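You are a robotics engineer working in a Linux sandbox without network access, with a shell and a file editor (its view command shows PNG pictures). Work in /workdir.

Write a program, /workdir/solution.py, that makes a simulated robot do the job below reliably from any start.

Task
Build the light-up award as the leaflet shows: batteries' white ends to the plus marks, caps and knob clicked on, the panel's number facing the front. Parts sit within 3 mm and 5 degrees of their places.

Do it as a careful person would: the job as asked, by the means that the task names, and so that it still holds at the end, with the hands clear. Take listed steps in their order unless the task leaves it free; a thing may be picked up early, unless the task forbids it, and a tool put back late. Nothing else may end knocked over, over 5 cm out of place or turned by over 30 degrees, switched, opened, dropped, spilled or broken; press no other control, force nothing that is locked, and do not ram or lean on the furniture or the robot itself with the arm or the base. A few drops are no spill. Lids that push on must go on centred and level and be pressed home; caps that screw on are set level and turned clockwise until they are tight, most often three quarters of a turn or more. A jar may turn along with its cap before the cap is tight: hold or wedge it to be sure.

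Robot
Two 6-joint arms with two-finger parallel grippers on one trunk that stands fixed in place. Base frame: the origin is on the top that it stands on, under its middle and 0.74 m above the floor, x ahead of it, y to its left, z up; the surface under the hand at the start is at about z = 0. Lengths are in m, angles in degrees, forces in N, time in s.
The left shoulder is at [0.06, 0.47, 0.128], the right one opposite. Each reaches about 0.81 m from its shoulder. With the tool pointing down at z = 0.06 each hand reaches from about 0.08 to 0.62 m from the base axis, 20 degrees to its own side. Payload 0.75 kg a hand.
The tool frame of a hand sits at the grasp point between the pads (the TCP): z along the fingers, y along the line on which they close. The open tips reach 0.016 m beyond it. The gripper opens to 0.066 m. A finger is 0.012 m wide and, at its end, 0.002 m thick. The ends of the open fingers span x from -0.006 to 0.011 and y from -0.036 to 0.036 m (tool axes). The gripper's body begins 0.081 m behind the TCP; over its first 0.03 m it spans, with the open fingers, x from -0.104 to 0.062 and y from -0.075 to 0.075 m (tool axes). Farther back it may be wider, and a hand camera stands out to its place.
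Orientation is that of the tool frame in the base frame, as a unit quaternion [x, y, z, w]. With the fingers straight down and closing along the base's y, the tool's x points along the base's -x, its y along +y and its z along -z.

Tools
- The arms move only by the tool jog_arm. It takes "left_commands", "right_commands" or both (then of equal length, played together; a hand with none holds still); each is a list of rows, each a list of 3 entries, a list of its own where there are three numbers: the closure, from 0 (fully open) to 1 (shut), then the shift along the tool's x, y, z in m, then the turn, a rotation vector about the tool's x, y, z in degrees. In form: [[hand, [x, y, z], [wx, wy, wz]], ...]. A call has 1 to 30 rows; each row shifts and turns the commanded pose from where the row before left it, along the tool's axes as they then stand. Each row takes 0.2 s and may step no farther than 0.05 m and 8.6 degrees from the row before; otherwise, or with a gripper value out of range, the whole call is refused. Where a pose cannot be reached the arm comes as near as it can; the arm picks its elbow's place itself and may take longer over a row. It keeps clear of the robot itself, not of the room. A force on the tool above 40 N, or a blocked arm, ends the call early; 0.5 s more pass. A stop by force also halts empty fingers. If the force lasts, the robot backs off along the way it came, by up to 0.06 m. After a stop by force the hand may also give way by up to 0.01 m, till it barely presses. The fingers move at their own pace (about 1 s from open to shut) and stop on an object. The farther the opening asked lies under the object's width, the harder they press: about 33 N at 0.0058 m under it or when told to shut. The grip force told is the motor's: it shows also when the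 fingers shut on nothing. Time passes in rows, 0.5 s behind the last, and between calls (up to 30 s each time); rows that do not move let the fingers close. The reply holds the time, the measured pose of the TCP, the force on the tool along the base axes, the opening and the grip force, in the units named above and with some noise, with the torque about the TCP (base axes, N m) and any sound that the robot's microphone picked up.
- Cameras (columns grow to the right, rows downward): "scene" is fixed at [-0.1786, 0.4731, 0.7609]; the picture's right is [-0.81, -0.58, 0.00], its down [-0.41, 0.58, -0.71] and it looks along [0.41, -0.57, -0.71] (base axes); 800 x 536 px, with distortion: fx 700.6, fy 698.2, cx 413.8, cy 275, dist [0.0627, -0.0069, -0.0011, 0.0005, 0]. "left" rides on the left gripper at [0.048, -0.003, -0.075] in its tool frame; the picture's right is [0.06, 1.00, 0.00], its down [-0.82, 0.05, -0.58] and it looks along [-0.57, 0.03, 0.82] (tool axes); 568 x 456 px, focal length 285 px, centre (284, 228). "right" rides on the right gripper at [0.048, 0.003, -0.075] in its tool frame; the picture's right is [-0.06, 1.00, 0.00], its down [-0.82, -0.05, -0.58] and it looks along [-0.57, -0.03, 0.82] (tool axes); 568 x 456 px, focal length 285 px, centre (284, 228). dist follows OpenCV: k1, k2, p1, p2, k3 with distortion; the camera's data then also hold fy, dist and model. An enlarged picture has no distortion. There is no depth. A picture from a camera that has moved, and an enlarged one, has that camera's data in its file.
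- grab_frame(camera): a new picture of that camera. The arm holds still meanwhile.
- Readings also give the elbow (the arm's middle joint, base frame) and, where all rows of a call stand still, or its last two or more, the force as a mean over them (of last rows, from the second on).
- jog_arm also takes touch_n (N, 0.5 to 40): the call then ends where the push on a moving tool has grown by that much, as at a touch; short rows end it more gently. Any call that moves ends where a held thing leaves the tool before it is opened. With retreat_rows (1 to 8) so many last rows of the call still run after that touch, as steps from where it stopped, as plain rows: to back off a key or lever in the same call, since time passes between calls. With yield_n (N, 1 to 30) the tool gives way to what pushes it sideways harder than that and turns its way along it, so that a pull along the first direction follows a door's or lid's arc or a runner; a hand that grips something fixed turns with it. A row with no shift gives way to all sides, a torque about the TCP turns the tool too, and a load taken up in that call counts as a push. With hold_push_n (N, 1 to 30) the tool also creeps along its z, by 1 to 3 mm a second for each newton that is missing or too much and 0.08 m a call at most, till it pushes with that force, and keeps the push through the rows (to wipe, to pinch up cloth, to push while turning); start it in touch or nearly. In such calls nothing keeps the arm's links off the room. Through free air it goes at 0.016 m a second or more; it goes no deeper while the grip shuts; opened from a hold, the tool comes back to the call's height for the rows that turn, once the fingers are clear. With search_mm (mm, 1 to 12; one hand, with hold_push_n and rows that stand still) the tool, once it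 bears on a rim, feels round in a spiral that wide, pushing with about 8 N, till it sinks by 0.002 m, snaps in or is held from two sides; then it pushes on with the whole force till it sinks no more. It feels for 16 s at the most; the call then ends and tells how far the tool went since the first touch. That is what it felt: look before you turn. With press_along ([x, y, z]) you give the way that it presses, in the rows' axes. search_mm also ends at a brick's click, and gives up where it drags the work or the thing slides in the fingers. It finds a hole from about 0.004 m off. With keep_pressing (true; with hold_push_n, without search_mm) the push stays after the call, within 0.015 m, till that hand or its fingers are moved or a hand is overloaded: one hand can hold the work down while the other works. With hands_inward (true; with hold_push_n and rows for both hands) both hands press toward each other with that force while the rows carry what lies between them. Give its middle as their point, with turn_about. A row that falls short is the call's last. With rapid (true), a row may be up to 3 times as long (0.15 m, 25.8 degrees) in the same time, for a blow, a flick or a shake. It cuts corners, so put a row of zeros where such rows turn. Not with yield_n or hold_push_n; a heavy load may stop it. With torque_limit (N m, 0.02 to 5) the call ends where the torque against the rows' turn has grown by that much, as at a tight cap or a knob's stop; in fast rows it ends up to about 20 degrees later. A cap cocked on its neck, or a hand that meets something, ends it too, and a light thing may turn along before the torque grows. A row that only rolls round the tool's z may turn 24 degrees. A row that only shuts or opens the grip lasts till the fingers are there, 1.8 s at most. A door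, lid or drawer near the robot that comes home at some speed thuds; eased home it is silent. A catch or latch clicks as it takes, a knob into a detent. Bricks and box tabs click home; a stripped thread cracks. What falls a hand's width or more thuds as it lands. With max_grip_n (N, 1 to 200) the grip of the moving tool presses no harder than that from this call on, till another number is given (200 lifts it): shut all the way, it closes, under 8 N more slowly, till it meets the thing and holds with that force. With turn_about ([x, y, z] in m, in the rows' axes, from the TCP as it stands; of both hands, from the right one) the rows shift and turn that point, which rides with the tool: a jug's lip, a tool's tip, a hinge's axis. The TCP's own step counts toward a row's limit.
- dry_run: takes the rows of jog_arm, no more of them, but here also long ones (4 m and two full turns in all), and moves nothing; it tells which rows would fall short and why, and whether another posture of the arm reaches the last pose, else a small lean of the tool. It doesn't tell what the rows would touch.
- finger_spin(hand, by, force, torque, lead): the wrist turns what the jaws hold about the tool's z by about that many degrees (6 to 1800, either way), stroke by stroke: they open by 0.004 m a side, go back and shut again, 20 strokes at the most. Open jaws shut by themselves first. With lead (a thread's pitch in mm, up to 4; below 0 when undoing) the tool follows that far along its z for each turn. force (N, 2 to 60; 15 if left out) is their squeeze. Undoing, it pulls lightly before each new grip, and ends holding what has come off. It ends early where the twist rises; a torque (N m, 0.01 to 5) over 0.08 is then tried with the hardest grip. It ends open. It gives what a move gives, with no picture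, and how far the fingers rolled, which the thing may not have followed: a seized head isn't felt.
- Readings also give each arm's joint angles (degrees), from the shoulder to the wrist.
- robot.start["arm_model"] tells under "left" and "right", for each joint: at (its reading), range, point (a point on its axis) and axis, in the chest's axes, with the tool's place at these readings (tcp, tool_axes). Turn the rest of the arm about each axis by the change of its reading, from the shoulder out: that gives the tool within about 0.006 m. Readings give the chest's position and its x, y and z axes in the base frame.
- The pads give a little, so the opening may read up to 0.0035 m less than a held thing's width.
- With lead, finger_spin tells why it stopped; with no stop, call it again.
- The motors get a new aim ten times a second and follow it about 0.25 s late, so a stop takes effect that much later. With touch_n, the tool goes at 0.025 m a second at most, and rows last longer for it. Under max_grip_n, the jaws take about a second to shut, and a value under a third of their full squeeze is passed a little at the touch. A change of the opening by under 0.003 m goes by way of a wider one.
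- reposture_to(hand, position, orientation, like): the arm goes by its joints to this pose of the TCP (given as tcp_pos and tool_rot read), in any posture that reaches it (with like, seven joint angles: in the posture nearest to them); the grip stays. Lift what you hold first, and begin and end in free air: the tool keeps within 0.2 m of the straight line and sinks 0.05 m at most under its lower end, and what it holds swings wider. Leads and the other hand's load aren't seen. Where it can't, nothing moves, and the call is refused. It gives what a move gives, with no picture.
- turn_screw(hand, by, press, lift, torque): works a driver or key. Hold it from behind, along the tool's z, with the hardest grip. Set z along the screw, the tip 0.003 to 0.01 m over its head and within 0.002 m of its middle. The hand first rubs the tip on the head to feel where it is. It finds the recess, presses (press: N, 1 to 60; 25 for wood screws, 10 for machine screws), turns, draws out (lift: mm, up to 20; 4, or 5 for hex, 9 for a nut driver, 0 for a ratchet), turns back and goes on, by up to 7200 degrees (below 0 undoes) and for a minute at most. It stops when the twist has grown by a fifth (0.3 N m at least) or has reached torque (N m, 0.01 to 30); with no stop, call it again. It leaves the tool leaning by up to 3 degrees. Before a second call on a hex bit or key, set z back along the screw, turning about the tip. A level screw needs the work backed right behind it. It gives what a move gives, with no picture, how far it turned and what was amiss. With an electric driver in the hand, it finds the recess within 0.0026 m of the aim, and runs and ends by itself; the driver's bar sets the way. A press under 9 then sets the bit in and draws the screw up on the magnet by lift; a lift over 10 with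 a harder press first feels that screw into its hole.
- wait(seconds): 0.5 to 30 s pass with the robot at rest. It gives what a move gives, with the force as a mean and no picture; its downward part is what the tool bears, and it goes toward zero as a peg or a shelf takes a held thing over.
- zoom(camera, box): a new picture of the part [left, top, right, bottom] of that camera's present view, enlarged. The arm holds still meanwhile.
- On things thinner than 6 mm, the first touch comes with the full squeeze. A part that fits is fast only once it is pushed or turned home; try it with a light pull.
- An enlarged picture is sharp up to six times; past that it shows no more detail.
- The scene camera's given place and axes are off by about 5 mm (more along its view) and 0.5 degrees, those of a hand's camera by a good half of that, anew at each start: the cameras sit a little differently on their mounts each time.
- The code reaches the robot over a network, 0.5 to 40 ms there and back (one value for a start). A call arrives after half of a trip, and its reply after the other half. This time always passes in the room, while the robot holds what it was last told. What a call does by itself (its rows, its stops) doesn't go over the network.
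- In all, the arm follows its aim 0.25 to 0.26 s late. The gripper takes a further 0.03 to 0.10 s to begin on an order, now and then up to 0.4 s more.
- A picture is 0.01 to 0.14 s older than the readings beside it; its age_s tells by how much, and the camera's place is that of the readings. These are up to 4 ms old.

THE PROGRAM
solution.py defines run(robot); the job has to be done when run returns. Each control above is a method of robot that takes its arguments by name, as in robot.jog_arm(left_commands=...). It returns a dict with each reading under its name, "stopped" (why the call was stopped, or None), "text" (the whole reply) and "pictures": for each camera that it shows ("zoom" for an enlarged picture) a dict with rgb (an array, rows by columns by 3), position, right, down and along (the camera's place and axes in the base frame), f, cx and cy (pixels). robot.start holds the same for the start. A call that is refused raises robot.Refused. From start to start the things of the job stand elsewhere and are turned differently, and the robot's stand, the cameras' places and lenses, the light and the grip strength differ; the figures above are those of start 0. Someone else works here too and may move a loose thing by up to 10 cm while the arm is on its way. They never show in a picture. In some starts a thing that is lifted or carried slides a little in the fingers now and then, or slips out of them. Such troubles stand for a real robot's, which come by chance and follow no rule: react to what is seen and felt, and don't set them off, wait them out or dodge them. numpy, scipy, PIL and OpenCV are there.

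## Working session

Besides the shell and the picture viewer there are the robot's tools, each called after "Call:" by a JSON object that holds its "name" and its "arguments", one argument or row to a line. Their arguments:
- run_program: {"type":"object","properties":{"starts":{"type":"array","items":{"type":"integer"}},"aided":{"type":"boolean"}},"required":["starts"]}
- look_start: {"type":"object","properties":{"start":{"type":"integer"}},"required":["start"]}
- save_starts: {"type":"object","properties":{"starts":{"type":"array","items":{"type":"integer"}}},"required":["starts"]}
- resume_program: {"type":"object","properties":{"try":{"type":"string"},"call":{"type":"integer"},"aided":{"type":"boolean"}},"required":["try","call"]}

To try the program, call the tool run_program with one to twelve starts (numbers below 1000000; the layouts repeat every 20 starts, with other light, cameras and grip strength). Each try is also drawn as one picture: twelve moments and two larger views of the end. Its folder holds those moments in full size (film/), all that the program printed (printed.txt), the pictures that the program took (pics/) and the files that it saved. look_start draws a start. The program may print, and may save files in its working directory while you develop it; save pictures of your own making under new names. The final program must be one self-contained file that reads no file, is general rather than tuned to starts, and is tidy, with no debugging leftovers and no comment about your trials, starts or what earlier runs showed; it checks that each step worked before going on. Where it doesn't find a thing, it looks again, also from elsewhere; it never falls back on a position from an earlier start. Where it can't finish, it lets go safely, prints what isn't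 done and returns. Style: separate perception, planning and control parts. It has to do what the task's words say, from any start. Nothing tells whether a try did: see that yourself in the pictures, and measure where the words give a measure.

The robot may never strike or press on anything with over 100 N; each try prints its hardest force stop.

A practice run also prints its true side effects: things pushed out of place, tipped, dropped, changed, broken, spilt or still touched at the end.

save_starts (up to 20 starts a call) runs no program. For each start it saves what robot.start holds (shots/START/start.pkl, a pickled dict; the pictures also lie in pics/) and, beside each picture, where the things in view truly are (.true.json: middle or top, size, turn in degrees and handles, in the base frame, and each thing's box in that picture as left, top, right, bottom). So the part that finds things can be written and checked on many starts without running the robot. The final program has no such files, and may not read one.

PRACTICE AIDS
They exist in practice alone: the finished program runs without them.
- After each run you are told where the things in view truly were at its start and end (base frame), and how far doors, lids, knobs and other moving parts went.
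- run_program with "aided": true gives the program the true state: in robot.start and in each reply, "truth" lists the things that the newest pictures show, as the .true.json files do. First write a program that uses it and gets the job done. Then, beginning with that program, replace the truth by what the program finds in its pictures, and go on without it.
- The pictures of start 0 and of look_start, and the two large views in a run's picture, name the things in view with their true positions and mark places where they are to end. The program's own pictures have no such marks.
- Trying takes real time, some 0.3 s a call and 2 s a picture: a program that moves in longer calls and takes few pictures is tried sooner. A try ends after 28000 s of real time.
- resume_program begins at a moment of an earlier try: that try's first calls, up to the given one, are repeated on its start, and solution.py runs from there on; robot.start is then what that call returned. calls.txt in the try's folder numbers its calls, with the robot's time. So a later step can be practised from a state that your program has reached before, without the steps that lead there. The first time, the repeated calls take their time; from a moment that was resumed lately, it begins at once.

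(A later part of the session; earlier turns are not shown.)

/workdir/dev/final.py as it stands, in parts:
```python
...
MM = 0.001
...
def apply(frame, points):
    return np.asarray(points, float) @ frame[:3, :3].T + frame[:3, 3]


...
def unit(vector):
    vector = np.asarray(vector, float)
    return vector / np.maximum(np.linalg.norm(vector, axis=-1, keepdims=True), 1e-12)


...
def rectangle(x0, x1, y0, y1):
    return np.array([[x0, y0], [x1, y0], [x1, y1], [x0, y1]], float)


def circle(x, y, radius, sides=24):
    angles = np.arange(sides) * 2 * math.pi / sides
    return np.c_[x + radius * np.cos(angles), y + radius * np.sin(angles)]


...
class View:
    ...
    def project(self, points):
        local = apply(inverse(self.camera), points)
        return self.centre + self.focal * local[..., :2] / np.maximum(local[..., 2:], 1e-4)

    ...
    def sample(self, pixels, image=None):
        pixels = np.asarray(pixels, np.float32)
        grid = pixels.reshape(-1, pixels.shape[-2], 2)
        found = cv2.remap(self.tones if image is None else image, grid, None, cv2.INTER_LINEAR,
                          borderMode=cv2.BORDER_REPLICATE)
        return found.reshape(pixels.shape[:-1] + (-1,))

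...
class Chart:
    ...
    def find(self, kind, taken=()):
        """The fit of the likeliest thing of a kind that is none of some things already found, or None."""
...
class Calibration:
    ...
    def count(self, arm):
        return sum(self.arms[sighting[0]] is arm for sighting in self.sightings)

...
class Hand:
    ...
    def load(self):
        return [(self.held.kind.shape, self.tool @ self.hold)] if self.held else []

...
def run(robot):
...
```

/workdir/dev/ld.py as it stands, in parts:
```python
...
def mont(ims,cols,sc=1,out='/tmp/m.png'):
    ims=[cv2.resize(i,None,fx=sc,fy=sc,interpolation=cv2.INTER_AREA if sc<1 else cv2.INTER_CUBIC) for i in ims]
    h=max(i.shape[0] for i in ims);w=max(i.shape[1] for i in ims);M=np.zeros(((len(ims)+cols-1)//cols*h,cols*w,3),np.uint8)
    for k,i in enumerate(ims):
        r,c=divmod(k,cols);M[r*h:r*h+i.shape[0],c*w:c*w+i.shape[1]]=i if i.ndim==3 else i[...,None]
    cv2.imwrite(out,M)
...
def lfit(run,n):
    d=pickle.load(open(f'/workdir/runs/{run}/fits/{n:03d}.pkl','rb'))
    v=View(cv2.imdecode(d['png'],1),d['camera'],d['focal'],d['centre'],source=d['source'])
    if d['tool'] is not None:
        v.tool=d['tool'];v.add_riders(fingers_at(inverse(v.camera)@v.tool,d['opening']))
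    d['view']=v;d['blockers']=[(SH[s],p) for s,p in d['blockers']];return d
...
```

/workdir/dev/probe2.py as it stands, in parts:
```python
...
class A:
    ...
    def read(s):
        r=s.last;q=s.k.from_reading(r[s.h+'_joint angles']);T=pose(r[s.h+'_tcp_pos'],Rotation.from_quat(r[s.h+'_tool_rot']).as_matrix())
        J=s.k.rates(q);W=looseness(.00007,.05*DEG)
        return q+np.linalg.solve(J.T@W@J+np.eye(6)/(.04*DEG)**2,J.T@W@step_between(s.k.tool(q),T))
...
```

```bash
cd /workdir/dev && cat ld.py | head -80; cat dbg.py | head -120; ls ../runs/046_start219 | head -30; ls ../runs/046_start219/pics | wc -l; grep -n -i "panel" ../runs/046_start219/log.txt | tail -30
```

```text
import pickle,glob,time
for f in('s00_head','s05_kin','s10_kit','s11_parts','s12_kinds','s20_fit','s22_find','s25_cal','s30_plan'): exec(open(f'/workdir/dev/{f}.py').read())
np.set_printoptions(precision=2,suppress=True,linewidth=200)
LOGS={int(p.split('start')[1].split('/')[0]):p for p in sorted(glob.glob('/workdir/runs/00[89]_start*/log.pkl'))}
def load(n,cal=True):
    L=pickle.load(open(LOGS[n],'rb'));arms=[]
    for s,(o,m,g) in zip(('left','right'),L['arms']):
        a=Arm(s,L['start']);a.offsets,a.mount=(o,m) if cal else (np.zeros(6),g);arms.append(a)
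    V=[HandView(p,arms[0 if l else 1],r,o) for l,p,r,o in L['views']]
    return L,arms,V
def overlay(view,items,blockers=(),scale=1,im=None):
    if im is None: im=cv2.resize(view.rgb[...,::-1],None,fx=scale,fy=scale,interpolation=cv2.INTER_CUBIC)
    for k,(sh,pl) in enumerate(items):
        s=EdgeSamples(view,sh,pl,blockers)
        for u in s.pixels: cv2.circle(im,tuple((((u+.5)*scale-.5)*16).round().astype(int).tolist()),12,[(0,255,0),(255,0,255),(255,255,0),(0,0,255)][k%4],-1,cv2.LINE_AA,4)
    return im
def mont(ims,cols,sc=1,out='/tmp/m.png'):
    ims=[cv2.resize(i,None,fx=sc,fy=sc,interpolation=cv2.INTER_AREA if sc<1 else cv2.INTER_CUBIC) for i in ims]
    h=max(i.shape[0] for i in ims);w=max(i.shape[1] for i in ims);M=np.zeros(((len(ims)+cols-1)//cols*h,cols*w,3),np.uint8)
    for k,i in enumerate(ims):
        r,c=divmod(k,cols);M[r*h:r*h+i.shape[0],c*w:c*w+i.shape[1]]=i if i.ndim==3 else i[...,None]
    cv2.imwrite(out,M)
def truth_guesses(L):
    tb=[t for t in L['truth'] if t['name']=='light kit board'][0]['centre'];d=L['base'][:3,3]-[tb[0]-.02,tb[1],.015]
    out=[]
    for t in L['truth']:
        c=np.array(t['centre'])+d;y=t['yaw']*DEG+math.pi/2;n=t['name']
        if n=='led bar': out.append((n,BAR,[pose(c,rot_z(y)@rot_y(r))@pose([0,0,-.008]) for r in((0,) if t['tilt']<45 else (math.pi/2,-math.pi/2))]))
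        if n=='teal battery': out.append((n,BATTERY,[pose(c,rot_z(y+r)) for r in(0,math.pi)]))
        if n=='slotted cover': out.append((n,COVER,[pose(c-[0,0,.011],rot_z(y+r)) for r in(0,math.pi)]))
        if n=='dome cap': out.append((n,CAP,[pose(c-[0,0,.007])]))
        if n=='dimmer knob': out.append((n,KNOB,[pose(c-[0,0,.008])]))
        if n=='light base': out.append((n,BASE_KIND,[L['base']]))
        if n=='light-up award leaflet': out.append((n,LEAFLET,[pose([*c[:2],0],rot_z(y))@pose([-.0965,0,0])]))
        if n=='engraved panel': out.append(('stand',STAND,[pose([*c[:2],.015])]))
    return out
SH=dict(rod=ROD.shape,bar=BAR.shape,battery=BATTERY.shape,cover=COVER.shape,cap=CAP.shape,knob=KNOB.shape,panel=PANEL.shape,base=BASE,stand=STAND.shape,leaflet=LEAFLET.shape,hand=HAND,link=LINK,f1=FINGERS[1]);SH['f-1']=FINGERS[-1];SH.update({'pin%d'%i:p for i,p in enumerate(PIN_SHAPES)})
def lfit(run,n):
    d=pickle.load(open(f'/workdir/runs/{run}/fits/{n:03d}.pkl','rb'))
    v=View(cv2.imdecode(d['png'],1),d['camera'],d['focal'],d['centre'],source=d['source'])
    if d['tool'] is not None:
        v.tool=d['tool'];v.add_riders(fingers_at(inverse(v.camera)@v.tool,d['opening']))
    d['view']=v;d['blockers']=[(SH[s],p) for s,p in d['blockers']];return d
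def crop(im,view,pts,scale,m=15):
    u=view.project(pts)*scale;a=np.maximum(u.min(0)-m*scale,0).astype(int);b=(u.max(0)+m*scale).astype(int);return im[a[1]:b[1],a[0]:b[0]]
for f in('s32_grasp','s40_hand','s50_crew','s55_gauge','s60_job'): exec(open(f'/workdir/dev/{f}.py').read())
def lsnap(run,call):
    d=pickle.load(open(f'/workdir/runs/{run}/snap_{call}.pkl','rb'))
    class R: start=d['start']
    b=Builder(R());B=b.bench;B.casts=d['casts']
    for t,(p,s,u) in zip([B.base,B.leaflet]+B.parts,d['things'][:2]+d['things'][-8:]): t.place,t.seat,t.sure=p,s,u
    for h,(o,m,x) in zip(b.crew.hands,d['hands']): h.arm.offsets,h.arm.mount=o,m;h.__dict__.update(x)
    b.H={h[0]:h for p in glob.glob(f'/workdir/runs/{run}/hist.pkl') for h in pickle.load(open(p,'rb'))}
    return b


# ---- development wrapper (not part of the final program)
import pickle,os,time,json,base64
np.set_printoptions(precision=2,suppress=True,linewidth=200)
_log=open('log.txt','w',buffering=1);_S=dict(calls=0,pic=0,job=None)
def L(*a): print('[%d]'%_S['calls'],*a,file=_log)
class _R:
    def __init__(s,r): s.r=r;s.start=r.start;s.Refused=r.Refused
    def __getattr__(s,n):
        def f(**k):
            _S['calls']+=1;rep=getattr(s.r,n)(**k)
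            new=set(rep)-_S.setdefault('keys',set(rep));_S['keys']|=new
            for x in new:
                if 'times' not in x and 'allow' not in x: L('NEWKEY',x,str(rep[x])[:200])
            if rep['stopped']: L('STOPPED',rep['stopped'])
            for x in rep:
                if 'sound' in x or 'heard' in x: L('SOUND',rep[x])
            _S['truth']=rep.get('truth')
            return rep
        return f
def _wrap(o,name,after=None,before=None):
    g=o is None;f=globals()[name] if g else getattr(o,name)
    def w(*a,**k):
        if before: before(*a,**k)
        r=f(*a,**k)
        if after: after(r,*a,**k)
        return r
    globals().__setitem__(name,w) if g else setattr(o,name,w)
def _name(shape): return 'rod' if shape is ROD.shape else next((k.name.split()[-1] for k in ORDER+(BASE_KIND,STAND,LEAFLET) if k.shape is shape),'pin%d'%PIN_SHAPES.index(shape) if shape in PIN_SHAPES else '?')
def _fit(fit,views,*a,**k):
    for view in views: _fit1(fit,view,*a,**k)
def _fit1(fit,view,shape,guess,reach,trust,blockers=(),*a,**k):
    _S['pic']+=1;d=difference(guess,fit.place)
    L('  fit#%d %s sup %.2f n %d d'%(_S['pic'],_name(shape),fit.support,fit.sought),np.r_[d[:3]/MM,d[3:]/DEG].round(1),'sd',(np.sqrt(np.diag(np.linalg.inv(fit.information)))[:3]/MM))
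    im=view.rgb[...,::-1].copy()
    for u in EdgeSamples(view,shape,fit.place,blockers).pixels: cv2.circle(im,tuple((u*16).round().astype(int).tolist()),12,(0,255,0),-1,cv2.LINE_AA,4)
    os.makedirs('fits',exist_ok=True);cv2.imwrite('fits/%03d.jpg'%_S['pic'],im)
    pickle.dump(dict(png=cv2.imencode('.png',view.rgb)[1],camera=view.camera,focal=view.focal,centre=view.centre,tool=getattr(view,'tool',None),opening=getattr(view,'opening',None),source=view.source,shape=_name(shape),guess=guess,place=fit.place,trust=trust,reach=reach,
        blockers=[(_name(s) if _name(s)!='?' else 'hand' if s is HAND else 'link' if s is LINK else 'f1' if s is FINGERS[1] else 'f-1',p) for s,p in blockers]),open('fits/%03d.pkl'%_S['pic'],'wb'))
_wrap(None,'measure',_fit)
_wrap(None,'match_lying',lambda f,v,k,g,reach,doubts,bl:reach==13*MM and (_fit1(f,v,k.shape,g[0],reach,upright_trust(g[0],*doubts),bl),L('  UP %.2f'%f.place[2,2])))
_ci=Chart.__init__
def _chart(c,bench,views,*a,**k):
    _ci(c,bench,views,*a,**k)
    if _S['calls']!=_S.get('charted') or len(views)>16:
        pickle.dump(dict(views=[(cv2.imencode('.png',v.rgb)[1],v.camera,v.focal,v.centre,v.source,v.tool,v.opening) for v in views],casts=bench.casts,args=(a,k),things=[(t.place,t.seat,t.sure) for t in [bench.base,bench.leaflet]+bench.parts]),open('chart_%d.pkl'%_S['calls'],'wb')) if _S.get('installing') else 0
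    _S['charted']=_S['calls']
Chart.__init__=_chart
_wrap(Scout,'review',before=lambda s:L('REVIEW'))
def _sent(r,h,*a,**k):
    x=''
    if h.held: x=' part %s'%(apply(inverse(_S['gauge'].base if _S.get('gauge') and _S['gauge'].hand is h else _S['job'].bench.base.place),(h.tool@h.hold)[:3,3])/MM).round(1)
    L('   ',h.side[0],_S.get('what',''),(h.tool[:3,3]/MM).round(1),'b %.1f w %.1f'%(h.bearing,h.width/MM)+x);_S.setdefault('hist',[]).append((_S['calls'],h.side,_S.get('what'),h.command.copy(),h.reading.copy(),h.force,h.bearing))
_wrap(Hand,'send',_sent)
for _n in('follow','correct','sink','ease_off','bear_down','open_to','shut','still_holds'): _wrap(Hand,_n,before=lambda *a,_n=_n,**k:_S.update(what=_n))
_U=np.r_[[MM]*3,[DEG]*3]
_wrap(Hand,'aim',lambda r,h,g,p,t,height=0,**k:L('  aimed',h.miss(g,p,height)[0]/_U))
_wrap(Hand,'feel_in',lambda r,h,g,p,*a:L('FEEL',r,_S['calls']-_S['c0'],h.miss(g,p)[0]/_U),lambda *a:_S.update(c0=_S['calls']))
_wrap(Builder,'approach',lambda r,b,h,g,a:L('APPROACH',r,'left %.1f'%((h.height_over(g.entry(),g.foot())+g.kind.lead_in)/MM)))
_wrap(Builder,'press',before=lambda *a:L('PRESS'))
_wrap(Builder,'set_down',before=lambda *a:L('SETDOWN'))
_wrap(Onlooker,'watch',lambda r,g,*a:L('  SEEN',r is not None and step_between(g.base@g.seat,g.carrier()@r)/_U))
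_wrap(None,'led_glow',lambda r,*a:r==r and L('  glow %.3f'%r))
_wrap(Gauge,'__init__',lambda r,g,*a:_S.update(gauge=g))
def _rel(r,g,*a,**k):
    p=inverse(g.base)@g.hand.tool@g.hand.hold;L('  REL',(p[:3,3]/MM).round(2),(turn_vector(p[:3,:3]@rot_z(-round(heading(p[:3,0])/math.pi)*math.pi))/DEG).round(1))
_wrap(Gauge,'sight_base',lambda r,g:g.hand.held and _rel(r,g))
_wrap(None,'weigh_up',lambda r,h,*a:L('  hold',(h.hold[:3,3]/MM),'up',h.hold[:2,2]/DEG))
for _c in(Gauge,Onlooker): _wrap(_c,'sight_part',lambda r,g:L('CHECK',g.kind.name,None if r is None else difference(g.aimed,r,g.kind.middle)/_U))
_wrap(Builder,'choose',lambda r,*a:(lambda t,p:L('PICK',t.kind.name,p.arm.side,'final' if p.final else 'STOP','tilt %.0f cost %.1f'%(angle_between((p.start@p.grip.closing)[:3,2],-Z_AXIS)/DEG,p.cost),t.place[:3,3]/MM))(*r))
_wrap(Gauge,'find_part',lambda r,g,v,k,s:k is not g.kind and L('INSIDE',k.name,None if r is None else difference(s,r,k.middle)/_U))
_wrap(Scout,'search',lambda r,s,t:L('FOUND',t.kind.name,t.place[:3,3]/MM,'up %.2f'%t.place[2,2]),lambda s,t:L('SEARCH',t.kind.name))
_wrap(Calibration,'solve',lambda r,c:L('cal',len(c.sightings),'rms %.2f'%np.sqrt((c.errors(c.unknowns)[27:]**2).mean()),c.base[:3,3]/MM))
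_wrap(Scout,'survey',lambda r,s:[L('at',t.kind.name,None if t.place is None else (t.place[:3,3]/MM).round()) for t in [s.bench.leaflet]+s.bench.parts])
_wrap(Setback,'__init__',lambda r,s,*a:L('SETBACK',*a))
def _snap(b,kind,seat):
    L('INSTALL',kind.name,seat[:3,3]/MM,'cpu %.0f'%time.process_time());B=b.bench;_S['gauge']=None;_S['installing']=1
    pickle.dump(dict(calls=_S['calls'],casts=B.casts,things=[(t.place,t.seat,t.sure) for t in [B.base,B.leaflet]+B.parts],start=_S['start'],
        hands=[(h.arm.offsets,h.arm.mount,{k:getattr(h,k) for k in('reading','command','way','lost','closure','given_mount','width','force')}) for h in b.crew.hands]),open('snap_%d.pkl'%_S['calls'],'wb'))
_wrap(Builder,'advance',before=_snap)
_init=Builder.__init__
def _restore(b,robot):
    path=robot.start['time']>1
    if path: d=pickle.loads(base64.b64decode(_SNAP));robot.start=d['start']
    _S['start']={k:v for k,v in robot.start.items() if k!='truth'}
    _init(b,robot);_S['job']=b
    if path:
        B=b.bench;B.casts=d['casts'];_S['calls']=d['calls']
        for t,(p,s,*u) in zip([B.base,B.leaflet]+B.parts,d['things'][:2]+d['things'][-8:]): t.place,t.seat,t.sure=p,s,(u+[p is not None])[0]
        b.scout.survey=lambda:True
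        for h,(o,m,x) in zip(b.crew.hands,d['hands']): h.arm.offsets,h.arm.mount=o,m;h.__dict__.update(x)
Builder.__init__=_restore
_run=run
def run(robot):
    try: _run(_R(robot))
    except Exception:
        import traceback;L(traceback.format_exc());print(traceback.format_exc()[-400:])
    pickle.dump(_S.get('hist'),open('hist.pkl','wb'))
    L('END calls',_S['calls'])
    L('END cpu %.0f'%time.process_time())
calls.txt
film
film.png
fits
hist.pkl
log.txt
pics
printed.txt
snap_124.pkl
snap_164.pkl
snap_208.pkl
snap_256.pkl
snap_301.pkl
snap_339.pkl
snap_372.pkl
snap_84.pkl
solution.py
192
63:[84] at panel [390. 251.  15.]
455:[372] INSTALL panel [18.  0. 22.] cpu 30
456:[372] PICK panel left final tilt 0 cost 0.1 [390.06 250.69  15.  ]
475:[392]   fit#72 panel sup 0.42 n 647 d [-8.5 -2.8 15.1  0.2 -1.   0.6] sd [0.07 0.25 0.12]
476:[392]   fit#73 panel sup 0.42 n 647 d [-8.5 -2.8 15.1  0.2 -1.   0.6] sd [0.07 0.25 0.12]
478:[392] SETBACK the panel does not sit in the fingers as it should
486:[400]   fit#76 panel sup 0.46 n 658 d [-9.5 -3.  16.3 -0.3 -4.1 -0.2] sd [0.07 0.19 0.11]
487:[400]   fit#77 panel sup 0.46 n 658 d [-9.5 -3.  16.3 -0.3 -4.1 -0.2] sd [0.07 0.19 0.11]
495:[408]   fit#80 panel sup 0.65 n 697 d [ 9.7  4.7 10.6 -0.3  3.9  0.6] sd [0.05 0.15 0.06]
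496:[408]   fit#81 panel sup 0.65 n 697 d [ 9.7  4.7 10.6 -0.3  3.9  0.6] sd [0.05 0.15 0.06]
504:[416]   fit#84 panel sup 0.69 n 620 d [ 0.9 -1.1  0.6  0.4  0.4 -0.1] sd [0.06 0.12 0.05]
505:[416]   fit#85 panel sup 0.69 n 620 d [ 0.9 -1.1  0.6  0.4  0.4 -0.1] sd [0.06 0.12 0.05]
520:[429]   fit#88 panel sup 0.68 n 688 d [ 0.1  0.2  0.   0.  -0.1  0.1] sd [0.05 0.13 0.06]
521:[429]   fit#89 panel sup 0.68 n 688 d [ 0.1  0.2  0.   0.  -0.1  0.1] sd [0.05 0.13 0.06]
561:[467]   fit#92 panel sup 0.61 n 512 d [ 0.2 -0.4  0.5  0.   0.2 -0.1] sd [0.08 0.2  0.06]
562:[467]   fit#93 panel sup 0.61 n 512 d [ 0.2 -0.4  0.5  0.   0.2 -0.1] sd [0.08 0.2  0.06]
564:[467] CHECK panel [ 0.33 -0.42  0.54  0.02  0.15 -0.07]
572:[475]   fit#96 panel sup 0.60 n 563 d [ 0.1 -0.5  0.6 -0.   0.1 -0. ] sd [0.08 0.2  0.06]
573:[475]   fit#97 panel sup 0.60 n 563 d [ 0.1 -0.5  0.6 -0.   0.1 -0. ] sd [0.08 0.2  0.06]
575:[475] CHECK panel [ 0.28 -0.42  0.61 -0.04  0.13 -0.04]
```

```bash
cd /workdir/dev && sed -n 455,525p ../runs/046_start219/log.txt | cut -c1-170; python - <<'E'
import cv2,numpy as np
ims=[cv2.imread('/workdir/runs/046_start219/fits/%03d.jpg'%n) for n in (72,73,76,77,80,81)]
cv2.imwrite('/tmp/m.png',np.vstack([np.hstack(ims[0::2]),np.hstack(ims[1::2])]))
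E
```

```text
[372] INSTALL panel [18.  0. 22.] cpu 30
[372] PICK panel left final tilt 0 cost 0.1 [390.06 250.69  15.  ]
[374]     r follow [ 267.6 -471.1  280.7] b -8.2 w 30.6
[375]     l open_to [262.8 472.  281.7] b -8.7 w 36.1
[376]     l follow [389.9 248.2 154.7] b -1.0 w 36.1
[377]   fit#69 stand sup 0.76 n 186 d [-0.1 -0.3 -1.1 -0.1 -0.   0. ] sd [0.45 0.18 0.43]
[377]   UP 1.00
[378]     l follow [390.4 248.  133.8] b -1.0 w 36.1
[379]     l follow [389.5 247.1 116.9] b -1.0 w 36.1
[379]   aimed [ 0.64 -0.04  1.46 -0.12 -0.43  0.03]
[380]     l sink [389.2 247.1 116.4] b -1.5 w 36.1
[381]     l sink [389.  247.3 113.1] b -3.8 w 36.1
[382]     l shut [389.3 247.1 113. ] b -1.2 w 5.3
[383]     l follow [388.7 247.7 150.3] b -10.3 w 5.3 part [131.7 250.9  36.2]
[384]     l follow [279.4  -0.2 185.8] b -5.1 w 5.7 part [25.   4.3 71.7]
[385]     r open_to [ 265.3 -471.5  279.8] b -9.3 w 65.8
[388]     r follow [ 147.9 -124.3  193.7] b -5.0 w 65.8
[389]   fit#70 cover sup 0.86 n 592 d [ 1.1 -0.8  0.4  0.1 -0.4 -0.1] sd [0.14 0.16 0.19]
[391]     r follow [ 285.8 -200.4  226. ] b -5.8 w 65.8
[392]   fit#71 cover sup 0.89 n 588 d [-0.3  0.   1.   0.1 -0.3  0.2] sd [0.08 0.27 0.21]
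[392]   fit#72 panel sup 0.42 n 647 d [-8.5 -2.8 15.1  0.2 -1.   0.6] sd [0.07 0.25 0.12]
[392]   fit#73 panel sup 0.42 n 647 d [-8.5 -2.8 15.1  0.2 -1.   0.6] sd [0.07 0.25 0.12]
[392]   SEEN False
[392] SETBACK the panel does not sit in the fingers as it should
[393]     l still_holds [277.6  -2.1 183.4] b -3.4 w 6.0 part [22.7  2.3 69.3]
[394]     l follow [278.2  -2.7 186.2] b -8.1 w 6.0 part [23.1  2.3 72.2]
[395]     r open_to [ 286.6 -200.2  226.6] b -5.7 w 65.8
[396]     r follow [ 286.3 -200.3  230.3] b -9.4 w 65.8
[397]   fit#74 cover sup 0.86 n 586 d [-0.7  0.3  1.1  0.1 -0.3  0.4] sd [0.08 0.27 0.22]
[399]     r follow [ 149.7 -123.3  194.2] b -5.1 w 65.8
[400]   fit#75 cover sup 0.86 n 583 d [ 0.5 -0.5  0.   0.1 -0.4  0.1] sd [0.14 0.17 0.2 ]
[400]   fit#76 panel sup 0.46 n 658 d [-9.5 -3.  16.3 -0.3 -4.1 -0.2] sd [0.07 0.19 0.11]
[400]   fit#77 panel sup 0.46 n 658 d [-9.5 -3.  16.3 -0.3 -4.1 -0.2] sd [0.07 0.19 0.11]
[400]   SEEN [ 3.47 -7.06 33.42 -2.75 -0.72  0.82]
[401]     l follow [275.3  -2.3 202.5] b -7.7 w 5.3 part [16.  -0.1 72. ]
[402]     r open_to [ 149.8 -122.7  194.8] b -4.6 w 65.8
[403]     r follow [ 149.4 -123.   198.4] b -9.7 w 65.8
[404]   fit#78 cover sup 0.84 n 581 d [ 0.  -0.7  0.1  0.1 -0.4  0.1] sd [0.14 0.17 0.2 ]
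[407]     r follow [ 292.1 -205.8  212.6] b -5.3 w 65.8
[408]   fit#79 cover sup 0.85 n 590 d [-0.6  0.6  1.   0.2 -0.3  0.4] sd [0.09 0.28 0.23]
[408]   fit#80 panel sup 0.65 n 697 d [ 9.7  4.7 10.6 -0.3  3.9  0.6] sd [0.05 0.15 0.06]
[408]   fit#81 panel sup 0.65 n 697 d [ 9.7  4.7 10.6 -0.3  3.9  0.6] sd [0.05 0.15 0.06]
[408]   SEEN [ 2.23  9.27 39.77  4.11 -0.22 -0.52]
[409]     l follow [272.5  -5.4 211.2] b -0.8 w 5.3 part [16.4 -0.8 70.2]
[410]     r open_to [ 292.7 -205.7  213. ] b -5.6 w 65.8
[411]     r follow [ 327.8 -113.8  158.1] b -3.3 w 65.8
[412]   fit#82 cover sup 0.87 n 575 d [-0.8  0.   0.7  0.2 -0.1  0.5] sd [0.1  0.16 0.18]
[415]     r follow [ 165.3 -144.2  179.6] b -5.7 w 65.8
[416]   fit#83 cover sup 0.90 n 615 d [ 0.6  0.4  1.   0.4 -0.4  0.3] sd [0.17 0.18 0.21]
[416]   fit#84 panel sup 0.69 n 620 d [ 0.9 -1.1  0.6  0.4  0.4 -0.1] sd [0.06 0.12 0.05]
[416]   fit#85 panel sup 0.69 n 620 d [ 0.9 -1.1  0.6  0.4  0.4 -0.1] sd [0.06 0.12 0.05]
[416]   SEEN [-2.29  0.31 52.03  0.37  0.65  0.09]
[417]     l follow [274.6  -3.5 198.7] b -0.7 w 5.3 part [19.2  1.3 57. ]
[418]     l correct [271.4  -3.2 201.9] b -1.1 w 5.3 part [17.7 -2.2 60.2]
[418]   aimed [ 0.7   1.22 -0.22  0.14  0.25  0.16]
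[419]     l sink [271.4  -3.1 201.9] b -4.4 w 5.3 part [17.7 -2.1 60.2]
[420]     l sink [271.3  -3.2 201.1] b -1.5 w 5.3 part [17.5 -2.  59.4]
[421]     l sink [270.7  -3.5 200.7] b -3.2 w 5.3 part [16.5 -2.5 59. ]
[422]     l sink [270.7  -3.4 199.2] b -1.1 w 5.3 part [16.4 -2.2 57.5]
[423]     l sink [271.3  -3.3 196.9] b -7.2 w 5.3 part [17.3 -1.2 55.2]
[424]     r open_to [ 165.9 -142.8  181.7] b -4.4 w 65.8
[425]     r follow [ 149.5 -122.9  195.4] b -5.4 w 65.8
[426]   fit#86 cover sup 0.74 n 580 d [ 0.2 -0.6  0.4  0.1 -0.4  0. ] sd [0.13 0.16 0.19]
[428]     r follow [ 286.5 -199.7  227.7] b -5.4 w 65.8
[429]   fit#87 cover sup 0.81 n 587 d [-0.9 -0.   1.1  0.1 -0.3  0.4] sd [0.07 0.26 0.2 ]
[429]   fit#88 panel sup 0.68 n 688 d [ 0.1  0.2  0.   0.  -0.1  0.1] sd [0.05 0.13 0.06]
[429]   fit#89 panel sup 0.68 n 688 d [ 0.1  0.2  0.   0.  -0.1  0.1] sd [0.05 0.13 0.06]
[429]   SEEN [-0.78 -1.79 32.42 -0.67 -0.47 -0.27]
[430]     l correct [271.8  -1.7 196.6] b -7.7 w 5.3 part [17.2  1.9 54.9]
[431]     l correct [272.1  -2.  196.7] b -5.9 w 5.3 part [17.5  1.4 55. ]
[432]     l correct [273.4  -4.4 196.4] b -1.8 w 5.3 part [19.3 -2.6 54.7]
```

View /tmp/m.png

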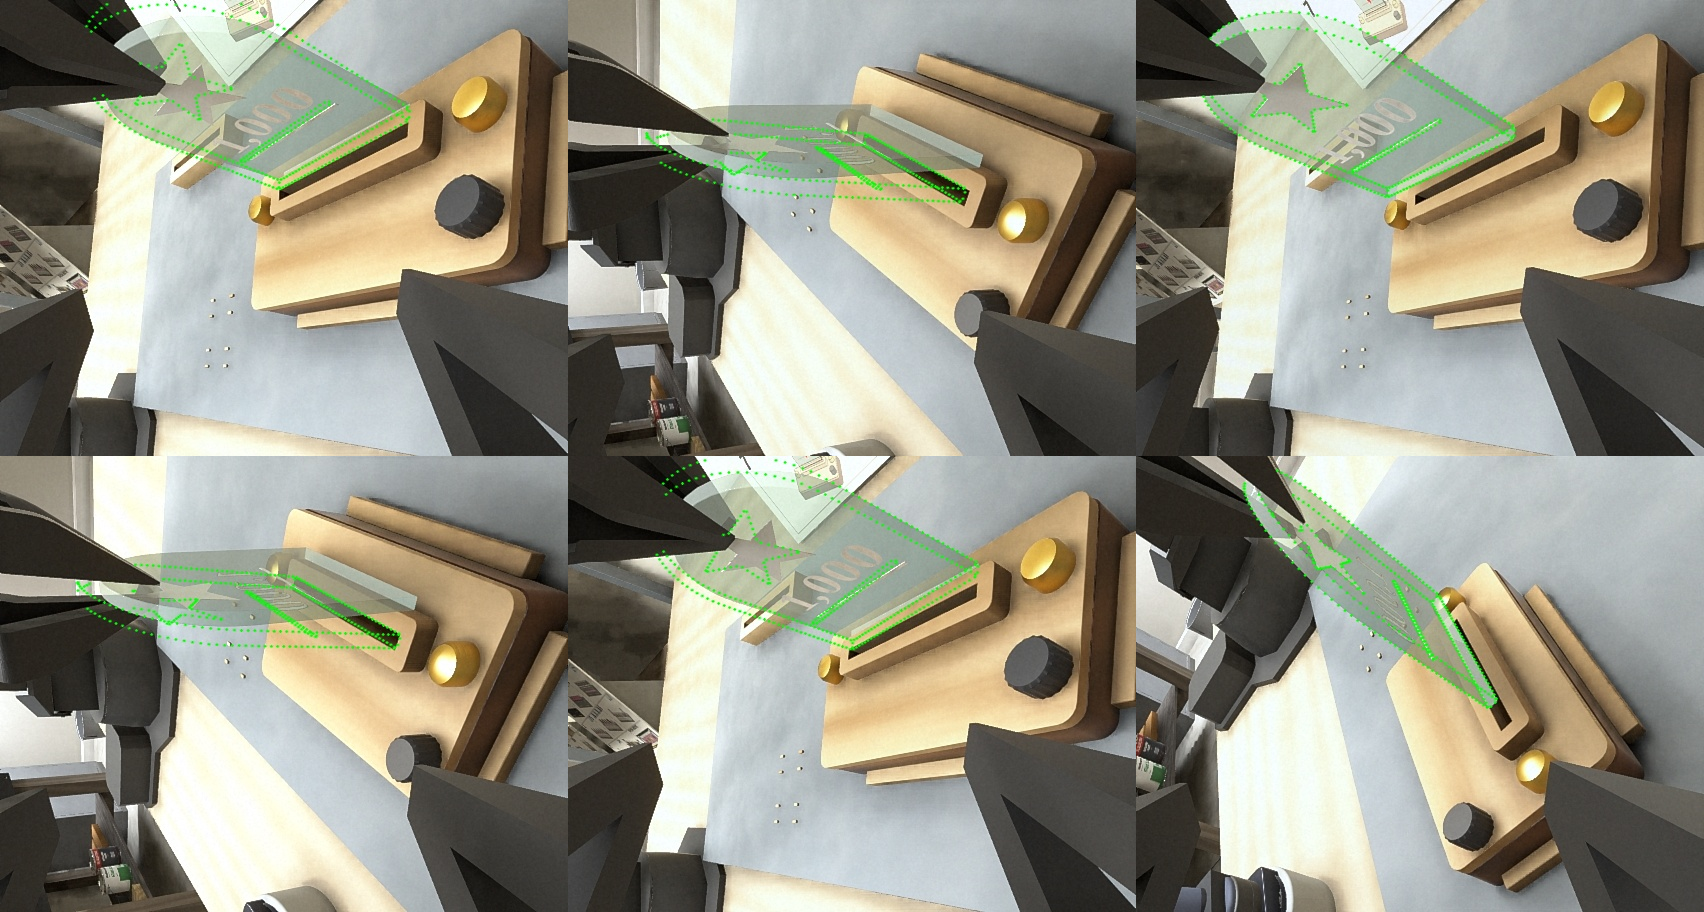

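```bash
cd /workdir/dev && cat > t110.py <<'E'
import glob,re,numpy as np
rows=[]
for p in sorted(glob.glob('/workdir/runs/0[234]*_start*/log.txt')):
    t=open(p).read()
    i=t.find('INSTALL panel')
    if i<0: continue
    t=t[i:]
    fits=re.findall(r'\[(\d+)\]   fit#(\d+) panel sup ([\d.]+) n (\d+) d \[([^\]]*)\]',t)
    seen={};
    for c,n,s,_,d in fits: seen.setdefault(c,(n,float(s),np.array(d.split(),float)))
    L=list(seen.values())
    if not L: continue
    rows.append((p.split('/')[3],L,t.count('SETBACK')))
print(len(rows))
for r,L,sb in rows:
    big=[(n,s,d.tolist()) for n,s,d in L if np.linalg.norm(d[:3])>6 or np.abs(d[3:]).max()>4 or s<0.5]
    if big or sb: print(r,'setbacks',sb,big)
print('first sup',np.percentile([L[0][1] for _,L,_ in rows],[0,2,5,10,25,50,75,100]))
E
python t110.py | cut -c1-330; cat t104.py | head -30
```

```text
95
025_start141 setbacks 0 [('82', 0.72, [-6.3, -12.3, 1.8, -3.2, 0.3, -1.8]), ('84', 0.69, [8.1, 14.1, -0.1, 4.6, 0.5, 1.7])]
025_start142 setbacks 0 [('69', 0.71, [-6.4, -12.4, 2.1, -2.9, 0.2, -1.7]), ('71', 0.65, [6.8, 10.8, 0.5, 2.9, 0.7, 1.3]), ('73', 0.78, [-3.1, -5.2, 1.5, -0.9, 0.8, -0.8])]
025_start149 setbacks 1 []
025_start150 setbacks 0 [('71', 0.77, [-0.3, -0.7, -7.0, 1.2, -0.1, -0.2])]
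025_start151 setbacks 1 [('72', 0.77, [-1.8, -5.2, 3.5, 0.3, 0.6, -0.1]), ('74', 0.74, [-1.8, -5.3, 3.6, 0.3, 0.6, -0.1]), ('77', 0.79, [-0.7, 6.5, -1.8, 0.3, -0.0, -0.0]), ('81', 0.85, [-2.7, 5.7, 1.9, 1.2, 0.8, 0.9]), ('83', 0.86, [-2.8, 5.8, 1.9, 1.2, 1.0, 0.9])]
026_start144 setbacks 0 [('78', 0.7, [-5.9, -11.4, 1.3, -2.9, 0.4, -1.6])]
026_start153 setbacks 5 [('73', 0.76, [-2.8, -5.4, 0.2, -0.6, 0.4, -0.8]), ('79', 0.67, [-2.6, -7.6, -0.8, -2.4, 0.3, -0.6]), ('83', 0.64, [-4.2, -8.7, -0.8, -1.8, 0.7, -1.0]), ('85', 0.56, [-3.1, -6.6, -0.4, -1.9, 0.5, -0.6]), ('89', 0.53, [-2.3, -8.4, -2.3, -6.5, 2.9, -0.1]), ('100', 0.48, [-12.7, -27.6, 11.7, -10.2, -1.4, 0.3
032_start171 setbacks 0 [('76', 0.6, [-4.5, 0.1, 4.1, 0.2, -0.7, 0.2])]
034_start177 setbacks 0 [('83', 0.6, [0.2, -0.2, 7.1, 0.1, 0.3, 0.0])]
034_start181 setbacks 0 [('84', 0.63, [-5.1, 2.1, 3.5, 0.2, -1.4, -0.2])]
037_start183 setbacks 5 []
038_start204 setbacks 1 []
038_start209 setbacks 1 []
046_start219 setbacks 1 [('72', 0.42, [-8.5, -2.8, 15.1, 0.2, -1.0, 0.6]), ('76', 0.46, [-9.5, -3.0, 16.3, -0.3, -4.1, -0.2]), ('80', 0.65, [9.7, 4.7, 10.6, -0.3, 3.9, 0.6])]
first sup [0.42   0.5864 0.6    0.6    0.625  0.65   0.685  0.77  ]
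import glob,re,collections
N=collections.Counter();S=collections.Counter()
for f in sorted(glob.glob('/workdir/runs/03[2-9]*/log.txt')+glob.glob('/workdir/runs/04*/log.txt')):
    cur=None;up=1;Ls=open(f).read().split('\n')
    for i,l in enumerate(Ls):
        m=re.search(r'PICK (.*?) (left|right) (final|STOP) tilt (\d+)',l)
        if m: cur=m;up=1
        if '  UP ' in l: up=float(l.split()[-1])
        if cur and ' shut ' in l and float(l.split(' w ')[1].split()[0])>3: key=cur[1]+(' fallen' if up<.7 else '');N[key]+=1;c0=int(l[1:l.index(']')])
        if 'STOPPED' in l and 'left the tool' in l:
            S[key]+=1;last=[x for x in Ls[max(i-30,0):i] if ' w ' in x and ' b ' in x][-1]
            print(f.split('/')[3],key,cur[3],'tilt',cur[4],'calls after grip',int(l[1:l.index(']')])-c0,l.split('stopped in ')[1][:6],'| last',last[6:75])
print({k:(S[k],N[k]) for k in N})
```

```bash
cd /workdir/dev && python t104.py | cut -c1-200; sed -n 378,396p ../runs/046_start219/calls.txt | cut -c1-220; ls ../runs/046_start219/film; python - <<'E'
import pickle,numpy as np
np.set_printoptions(precision=1,suppress=True)
for h in pickle.load(open('/workdir/runs/046_start219/hist.pkl','rb')):
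    if 379<=h[0]<=395 and h[1]=='left': print(h[0],h[2],h[5],round(h[6],1))
E
```

```text
032_start162 LED bar final tilt 0 calls after grip 3 row 8  | last    l follow [292.6 164.4  58.7] b -10.1 w 12.8 part [ 40.4 160.1  23.
032_start162 LED bar final tilt 0 calls after grip 4 row 1  | last     l follow [278.9 176.6  59.5] b -9.8 w 0.0 part [ 27.2 171.7  24.1
032_start162 LED bar final tilt 0 calls after grip 3 row 9  | last     l follow [278.2 179.3  59.7] b -10.2 w 12.8 part [ 25.1 176.1  24
032_start165 battery final tilt 0 calls after grip 3 row 9  | last     l follow [179.  109.1  57.3] b -9.3 w 13.1 part [-75.2 113.7  30.
034_start182 cap final tilt 10 calls after grip 3 row 9  | last     r follow [ 191.8 -182.7   60.7] b -9.9 w 17.9 part [ -63.9 -182.1
036_start184 cap final tilt 10 calls after grip 4 row 1  | last     r follow [ 186.9 -136.6   57.9] b -9.7 w 0.0 part [ -65.5 -142.9 
036_start187 LED bar final tilt 0 calls after grip 4 row 1  | last    l follow [341.5 160.7  56.3] b -9.5 w 0.0 part [ 84.2 172.1  21.4]
036_start192 LED bar fallen STOP tilt 0 calls after grip 11 row 3  | last     l push_down [175.2 186.4  40.8] b -3.4 w 13.0 part [-116.1   93.9
036_start192 cap final tilt 0 calls after grip 4 row 1  | last     r follow [ 242.1 -137.    58.8] b -9.9 w 0.0 part [ -65.8 -239.3 
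037_start186 LED bar fallen STOP tilt 0 calls after grip 4 row 1  | last     l follow [567.8 241.7  39.2] b -7.6 w 0.0 part [189.8 314.2   9.1
037_start195 cap final tilt 0 calls after grip 3 row 13 | last     r follow [ 198.4 -256.9   61.3] b -11.9 w 18.2 part [ -61.2 -256.
037_start196 LED bar final tilt 0 calls after grip 4 row 1  | last    r follow [446.6 -89.4  52. ] b -7.1 w 0.0 part [137.6  14.9  18.2]
038_start204 cap final tilt 10 calls after grip 3 row 8  | last     r follow [ 188.5 -135.6   56.8] b -9.8 w 17.5 part [ -65.  -141. 
039_start208 LED bar fallen STOP tilt 0 calls after grip 1 row 5  | last    l shut [182.7 232.3  25.7] b -1.1 w 15.0
039_start210 battery final tilt 28 calls after grip 4 row 1  | last     l follow [402.8  81.5  55.1] b -7.4 w 0.0 part [ 50.8 180.7  29.1
039_start212 LED bar final tilt 0 calls after grip 3 row 13 | last     l follow [186.9 152.8  58.8] b -10.5 w 12.8 part [-115.5   45.4  
039_start212 LED bar final tilt 29 calls after grip 3 row 17 | last     r follow [223.2 122.7  52.2] b -8.0 w 12.8 part [-70.9  37.5  14.
039_start214 cap final tilt 0 calls after grip 3 row 8  | last     r follow [ 294.2 -231.    61.4] b -10.1 w 17.7 part [ -73.  -133.
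039_start217 cap final tilt 0 calls after grip 4 row 2  | last     r follow [ 192.2 -237.5   59.7] b -12.0 w 0.0 part [ -65.9 -239.7
041_start208 LED bar fallen STOP tilt 0 calls after grip 4 row 24 | last     l follow [181.4 230.   51.2] b -11.6 w 15.0 part [-166.   233.2  
043_start208 LED bar fallen STOP tilt 0 calls after grip 4 row 10 | last    l follow [181.6 232.3  50.2] b -12.0 w 15.0 part [-166.8  233.9   
043_start212 LED bar fallen STOP tilt 0 calls after grip 3 row 11 | last    l follow [138.7 249.4  51.2] b -13.3 w 14.9 part [-156.   156.9   
046_start218 battery final tilt 10 calls after grip 3 row 10 | last     l follow [359.9 214.5  56.4] b -9.5 w 13.0 part [  5.7 317.3  29.
{'LED bar': (7, 95), 'battery': (3, 172), 'cover': (0, 75), 'cap': (7, 161), 'knob': (0, 73), 'panel': (0, 74), 'cap fallen': (0, 4), 'knob fallen': (0, 3), 'LED bar fallen': (6, 75)}
378 607.7 s jog_arm
379 609.0 s jog_arm
380 610.1 s jog_arm
381 611.2 s jog_arm
382 612.7 s jog_arm
383 614.7 s jog_arm
384 621.0 s jog_arm
385 622.4 s jog_arm
386 629.5 s jog_arm
387 636.0 s jog_arm
388 636.8 s jog_arm
389 636.8 s zoom
390 644.4 s jog_arm
391 650.9 s jog_arm
392 650.9 s zoom
393 652.4 s jog_arm
394 653.5 s jog_arm
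395 654.5 s jog_arm
396 655.6 s jog_arm
00_0s.png
01_25s.png
02_64s.png
03_89s.png
04_145s.png
05_201s.png
06_277s.png
07_342s.png
08_475s.png
09_587s.png
10_765s.png
11_828s.png
379 follow [ 1.4 -0.3  3.2] -1.0
380 sink [0.8 0.  2.7] -1.5
381 sink [-2.8  1.8  0.6] -3.8
382 shut [0.2 0.2 3. ] -1.2
383 follow [ 0.6  0.1 -6. ] -10.3
384 follow [-0.7  8.7 -2.8] -5.1
393 still_holds [ 2.   1.1 -0.1] -3.4
394 follow [-3.8 12.9 -6.3] -8.1
```

```bash
cd /workdir/dev && cat > t111.py <<'E'
from ld import *
import re,sys
ims=[]
def face(view,place,res=0.25):
    ys,zs=np.meshgrid(np.arange(45,-45,-res),np.arange(68,30,-res))
    pts=apply(place,np.dstack([np.full_like(ys,-3.1),ys,zs])*MM)
    return view.sample(view.project(pts),view.rgb)
for p in sorted(glob.glob('/workdir/runs/046_start*/log.txt')+glob.glob('/workdir/runs/039_start*/log.txt')):
    t=open(p).read();run=p.split('/')[3]
    fits=re.findall(r'fit#(\d+) panel',t)
    best=None
    for n in fits[-2:]:
        d=lfit(run,int(n));c=unit(d['view'].eye-apply(d['place'],[0,0,.05]))@-d['place'][:3,0]
        if best is None or c>best[0]: best=c,d
    im=face(best[1]['view'],best[1]['place'])[...,::-1].copy()
    cv2.putText(im,'%s %.2f'%(run[-3:],best[0]),(2,12),0,0.45,(0,0,255));ims.append(im)
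mont(ims,4)
E
python t111.py
```

```text
(no output)
```

View /tmp/m.png

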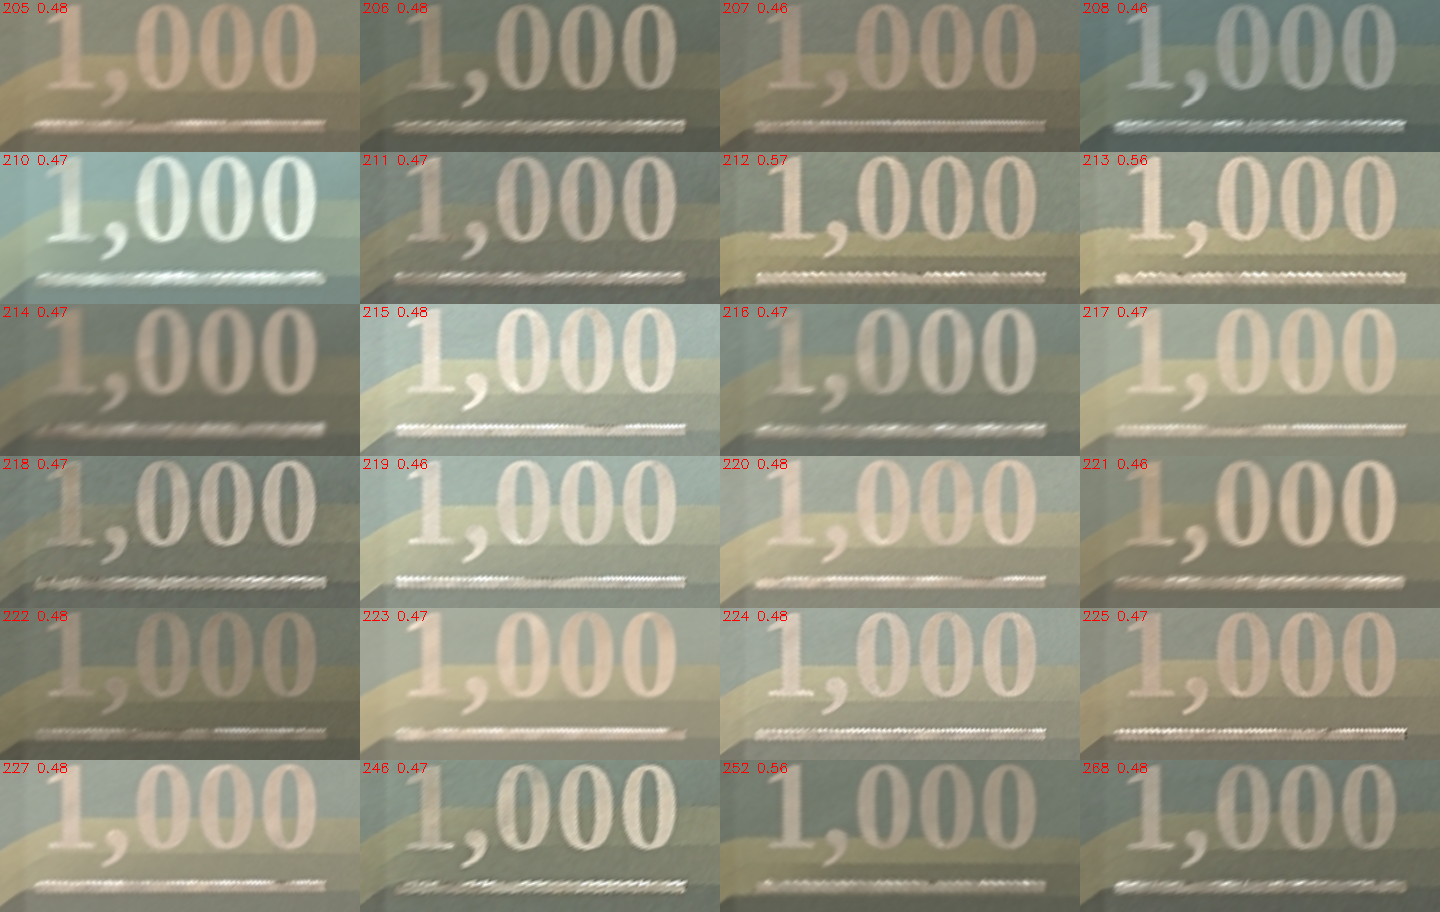

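```bash
cd /workdir/dev && cp -r s*.py dbg.py old5/ 2>/dev/null; mkdir -p old6 && cp s[0-9]*.py dbg.py old6/ && cat > t112.py <<'E'
from ld import *
import re,sys
def face(view,place,res=0.1):
    ys,zs=np.meshgrid(np.arange(42,-42,-res),np.arange(72,30,-res))
    pts=apply(place,np.dstack([np.full_like(ys,-3.1),ys,zs])*MM)
    return view.sample(view.project(pts),view.rgb).astype(float)
ims=[]
for p in sorted(glob.glob('/workdir/runs/046_start*/log.txt')+glob.glob('/workdir/runs/039_start*/log.txt')):
    t=open(p).read();run=p.split('/')[3]
    fits=re.findall(r'fit#(\d+) panel',t)
    best=None
    for n in fits[-2:]:
        d=lfit(run,int(n));c=unit(d['view'].eye-apply(d['place'],[0,0,.05]))@-d['place'][:3,0]
        if best is None or c>best[0]: best=c,d
    f=face(best[1]['view'],best[1]['place']).mean(2);ims.append((f-f.mean())/f.std())
m=np.mean(ims,0);m=np.clip((m-m.min())/np.ptp(m)*255,0,255).astype(np.uint8)
im=cv2.cvtColor(m,cv2.COLOR_GRAY2BGR)
def dr(o):
    q=np.c_[(o[:,0]+42)*10,(72-o[:,1])*10];cv2.polylines(im,[(q*16).astype(np.int32)],True,(0,0,255),1,cv2.LINE_AA,4)
for x in (-4.2,11.6,27.4):
    dr(circle(0,0,1)*[6.8,10.7]+[x,56.4]);dr(circle(0,0,1)*[2.5,9.3]+[x,56.4])
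dr(rectangle(-29.3,-25.2,47.3,66.5));dr(rectangle(-36.2,36.2,35.5,38.3))
cv2.imwrite('/tmp/m.png',im)
E
python t112.py
```

```text
(no output)
```

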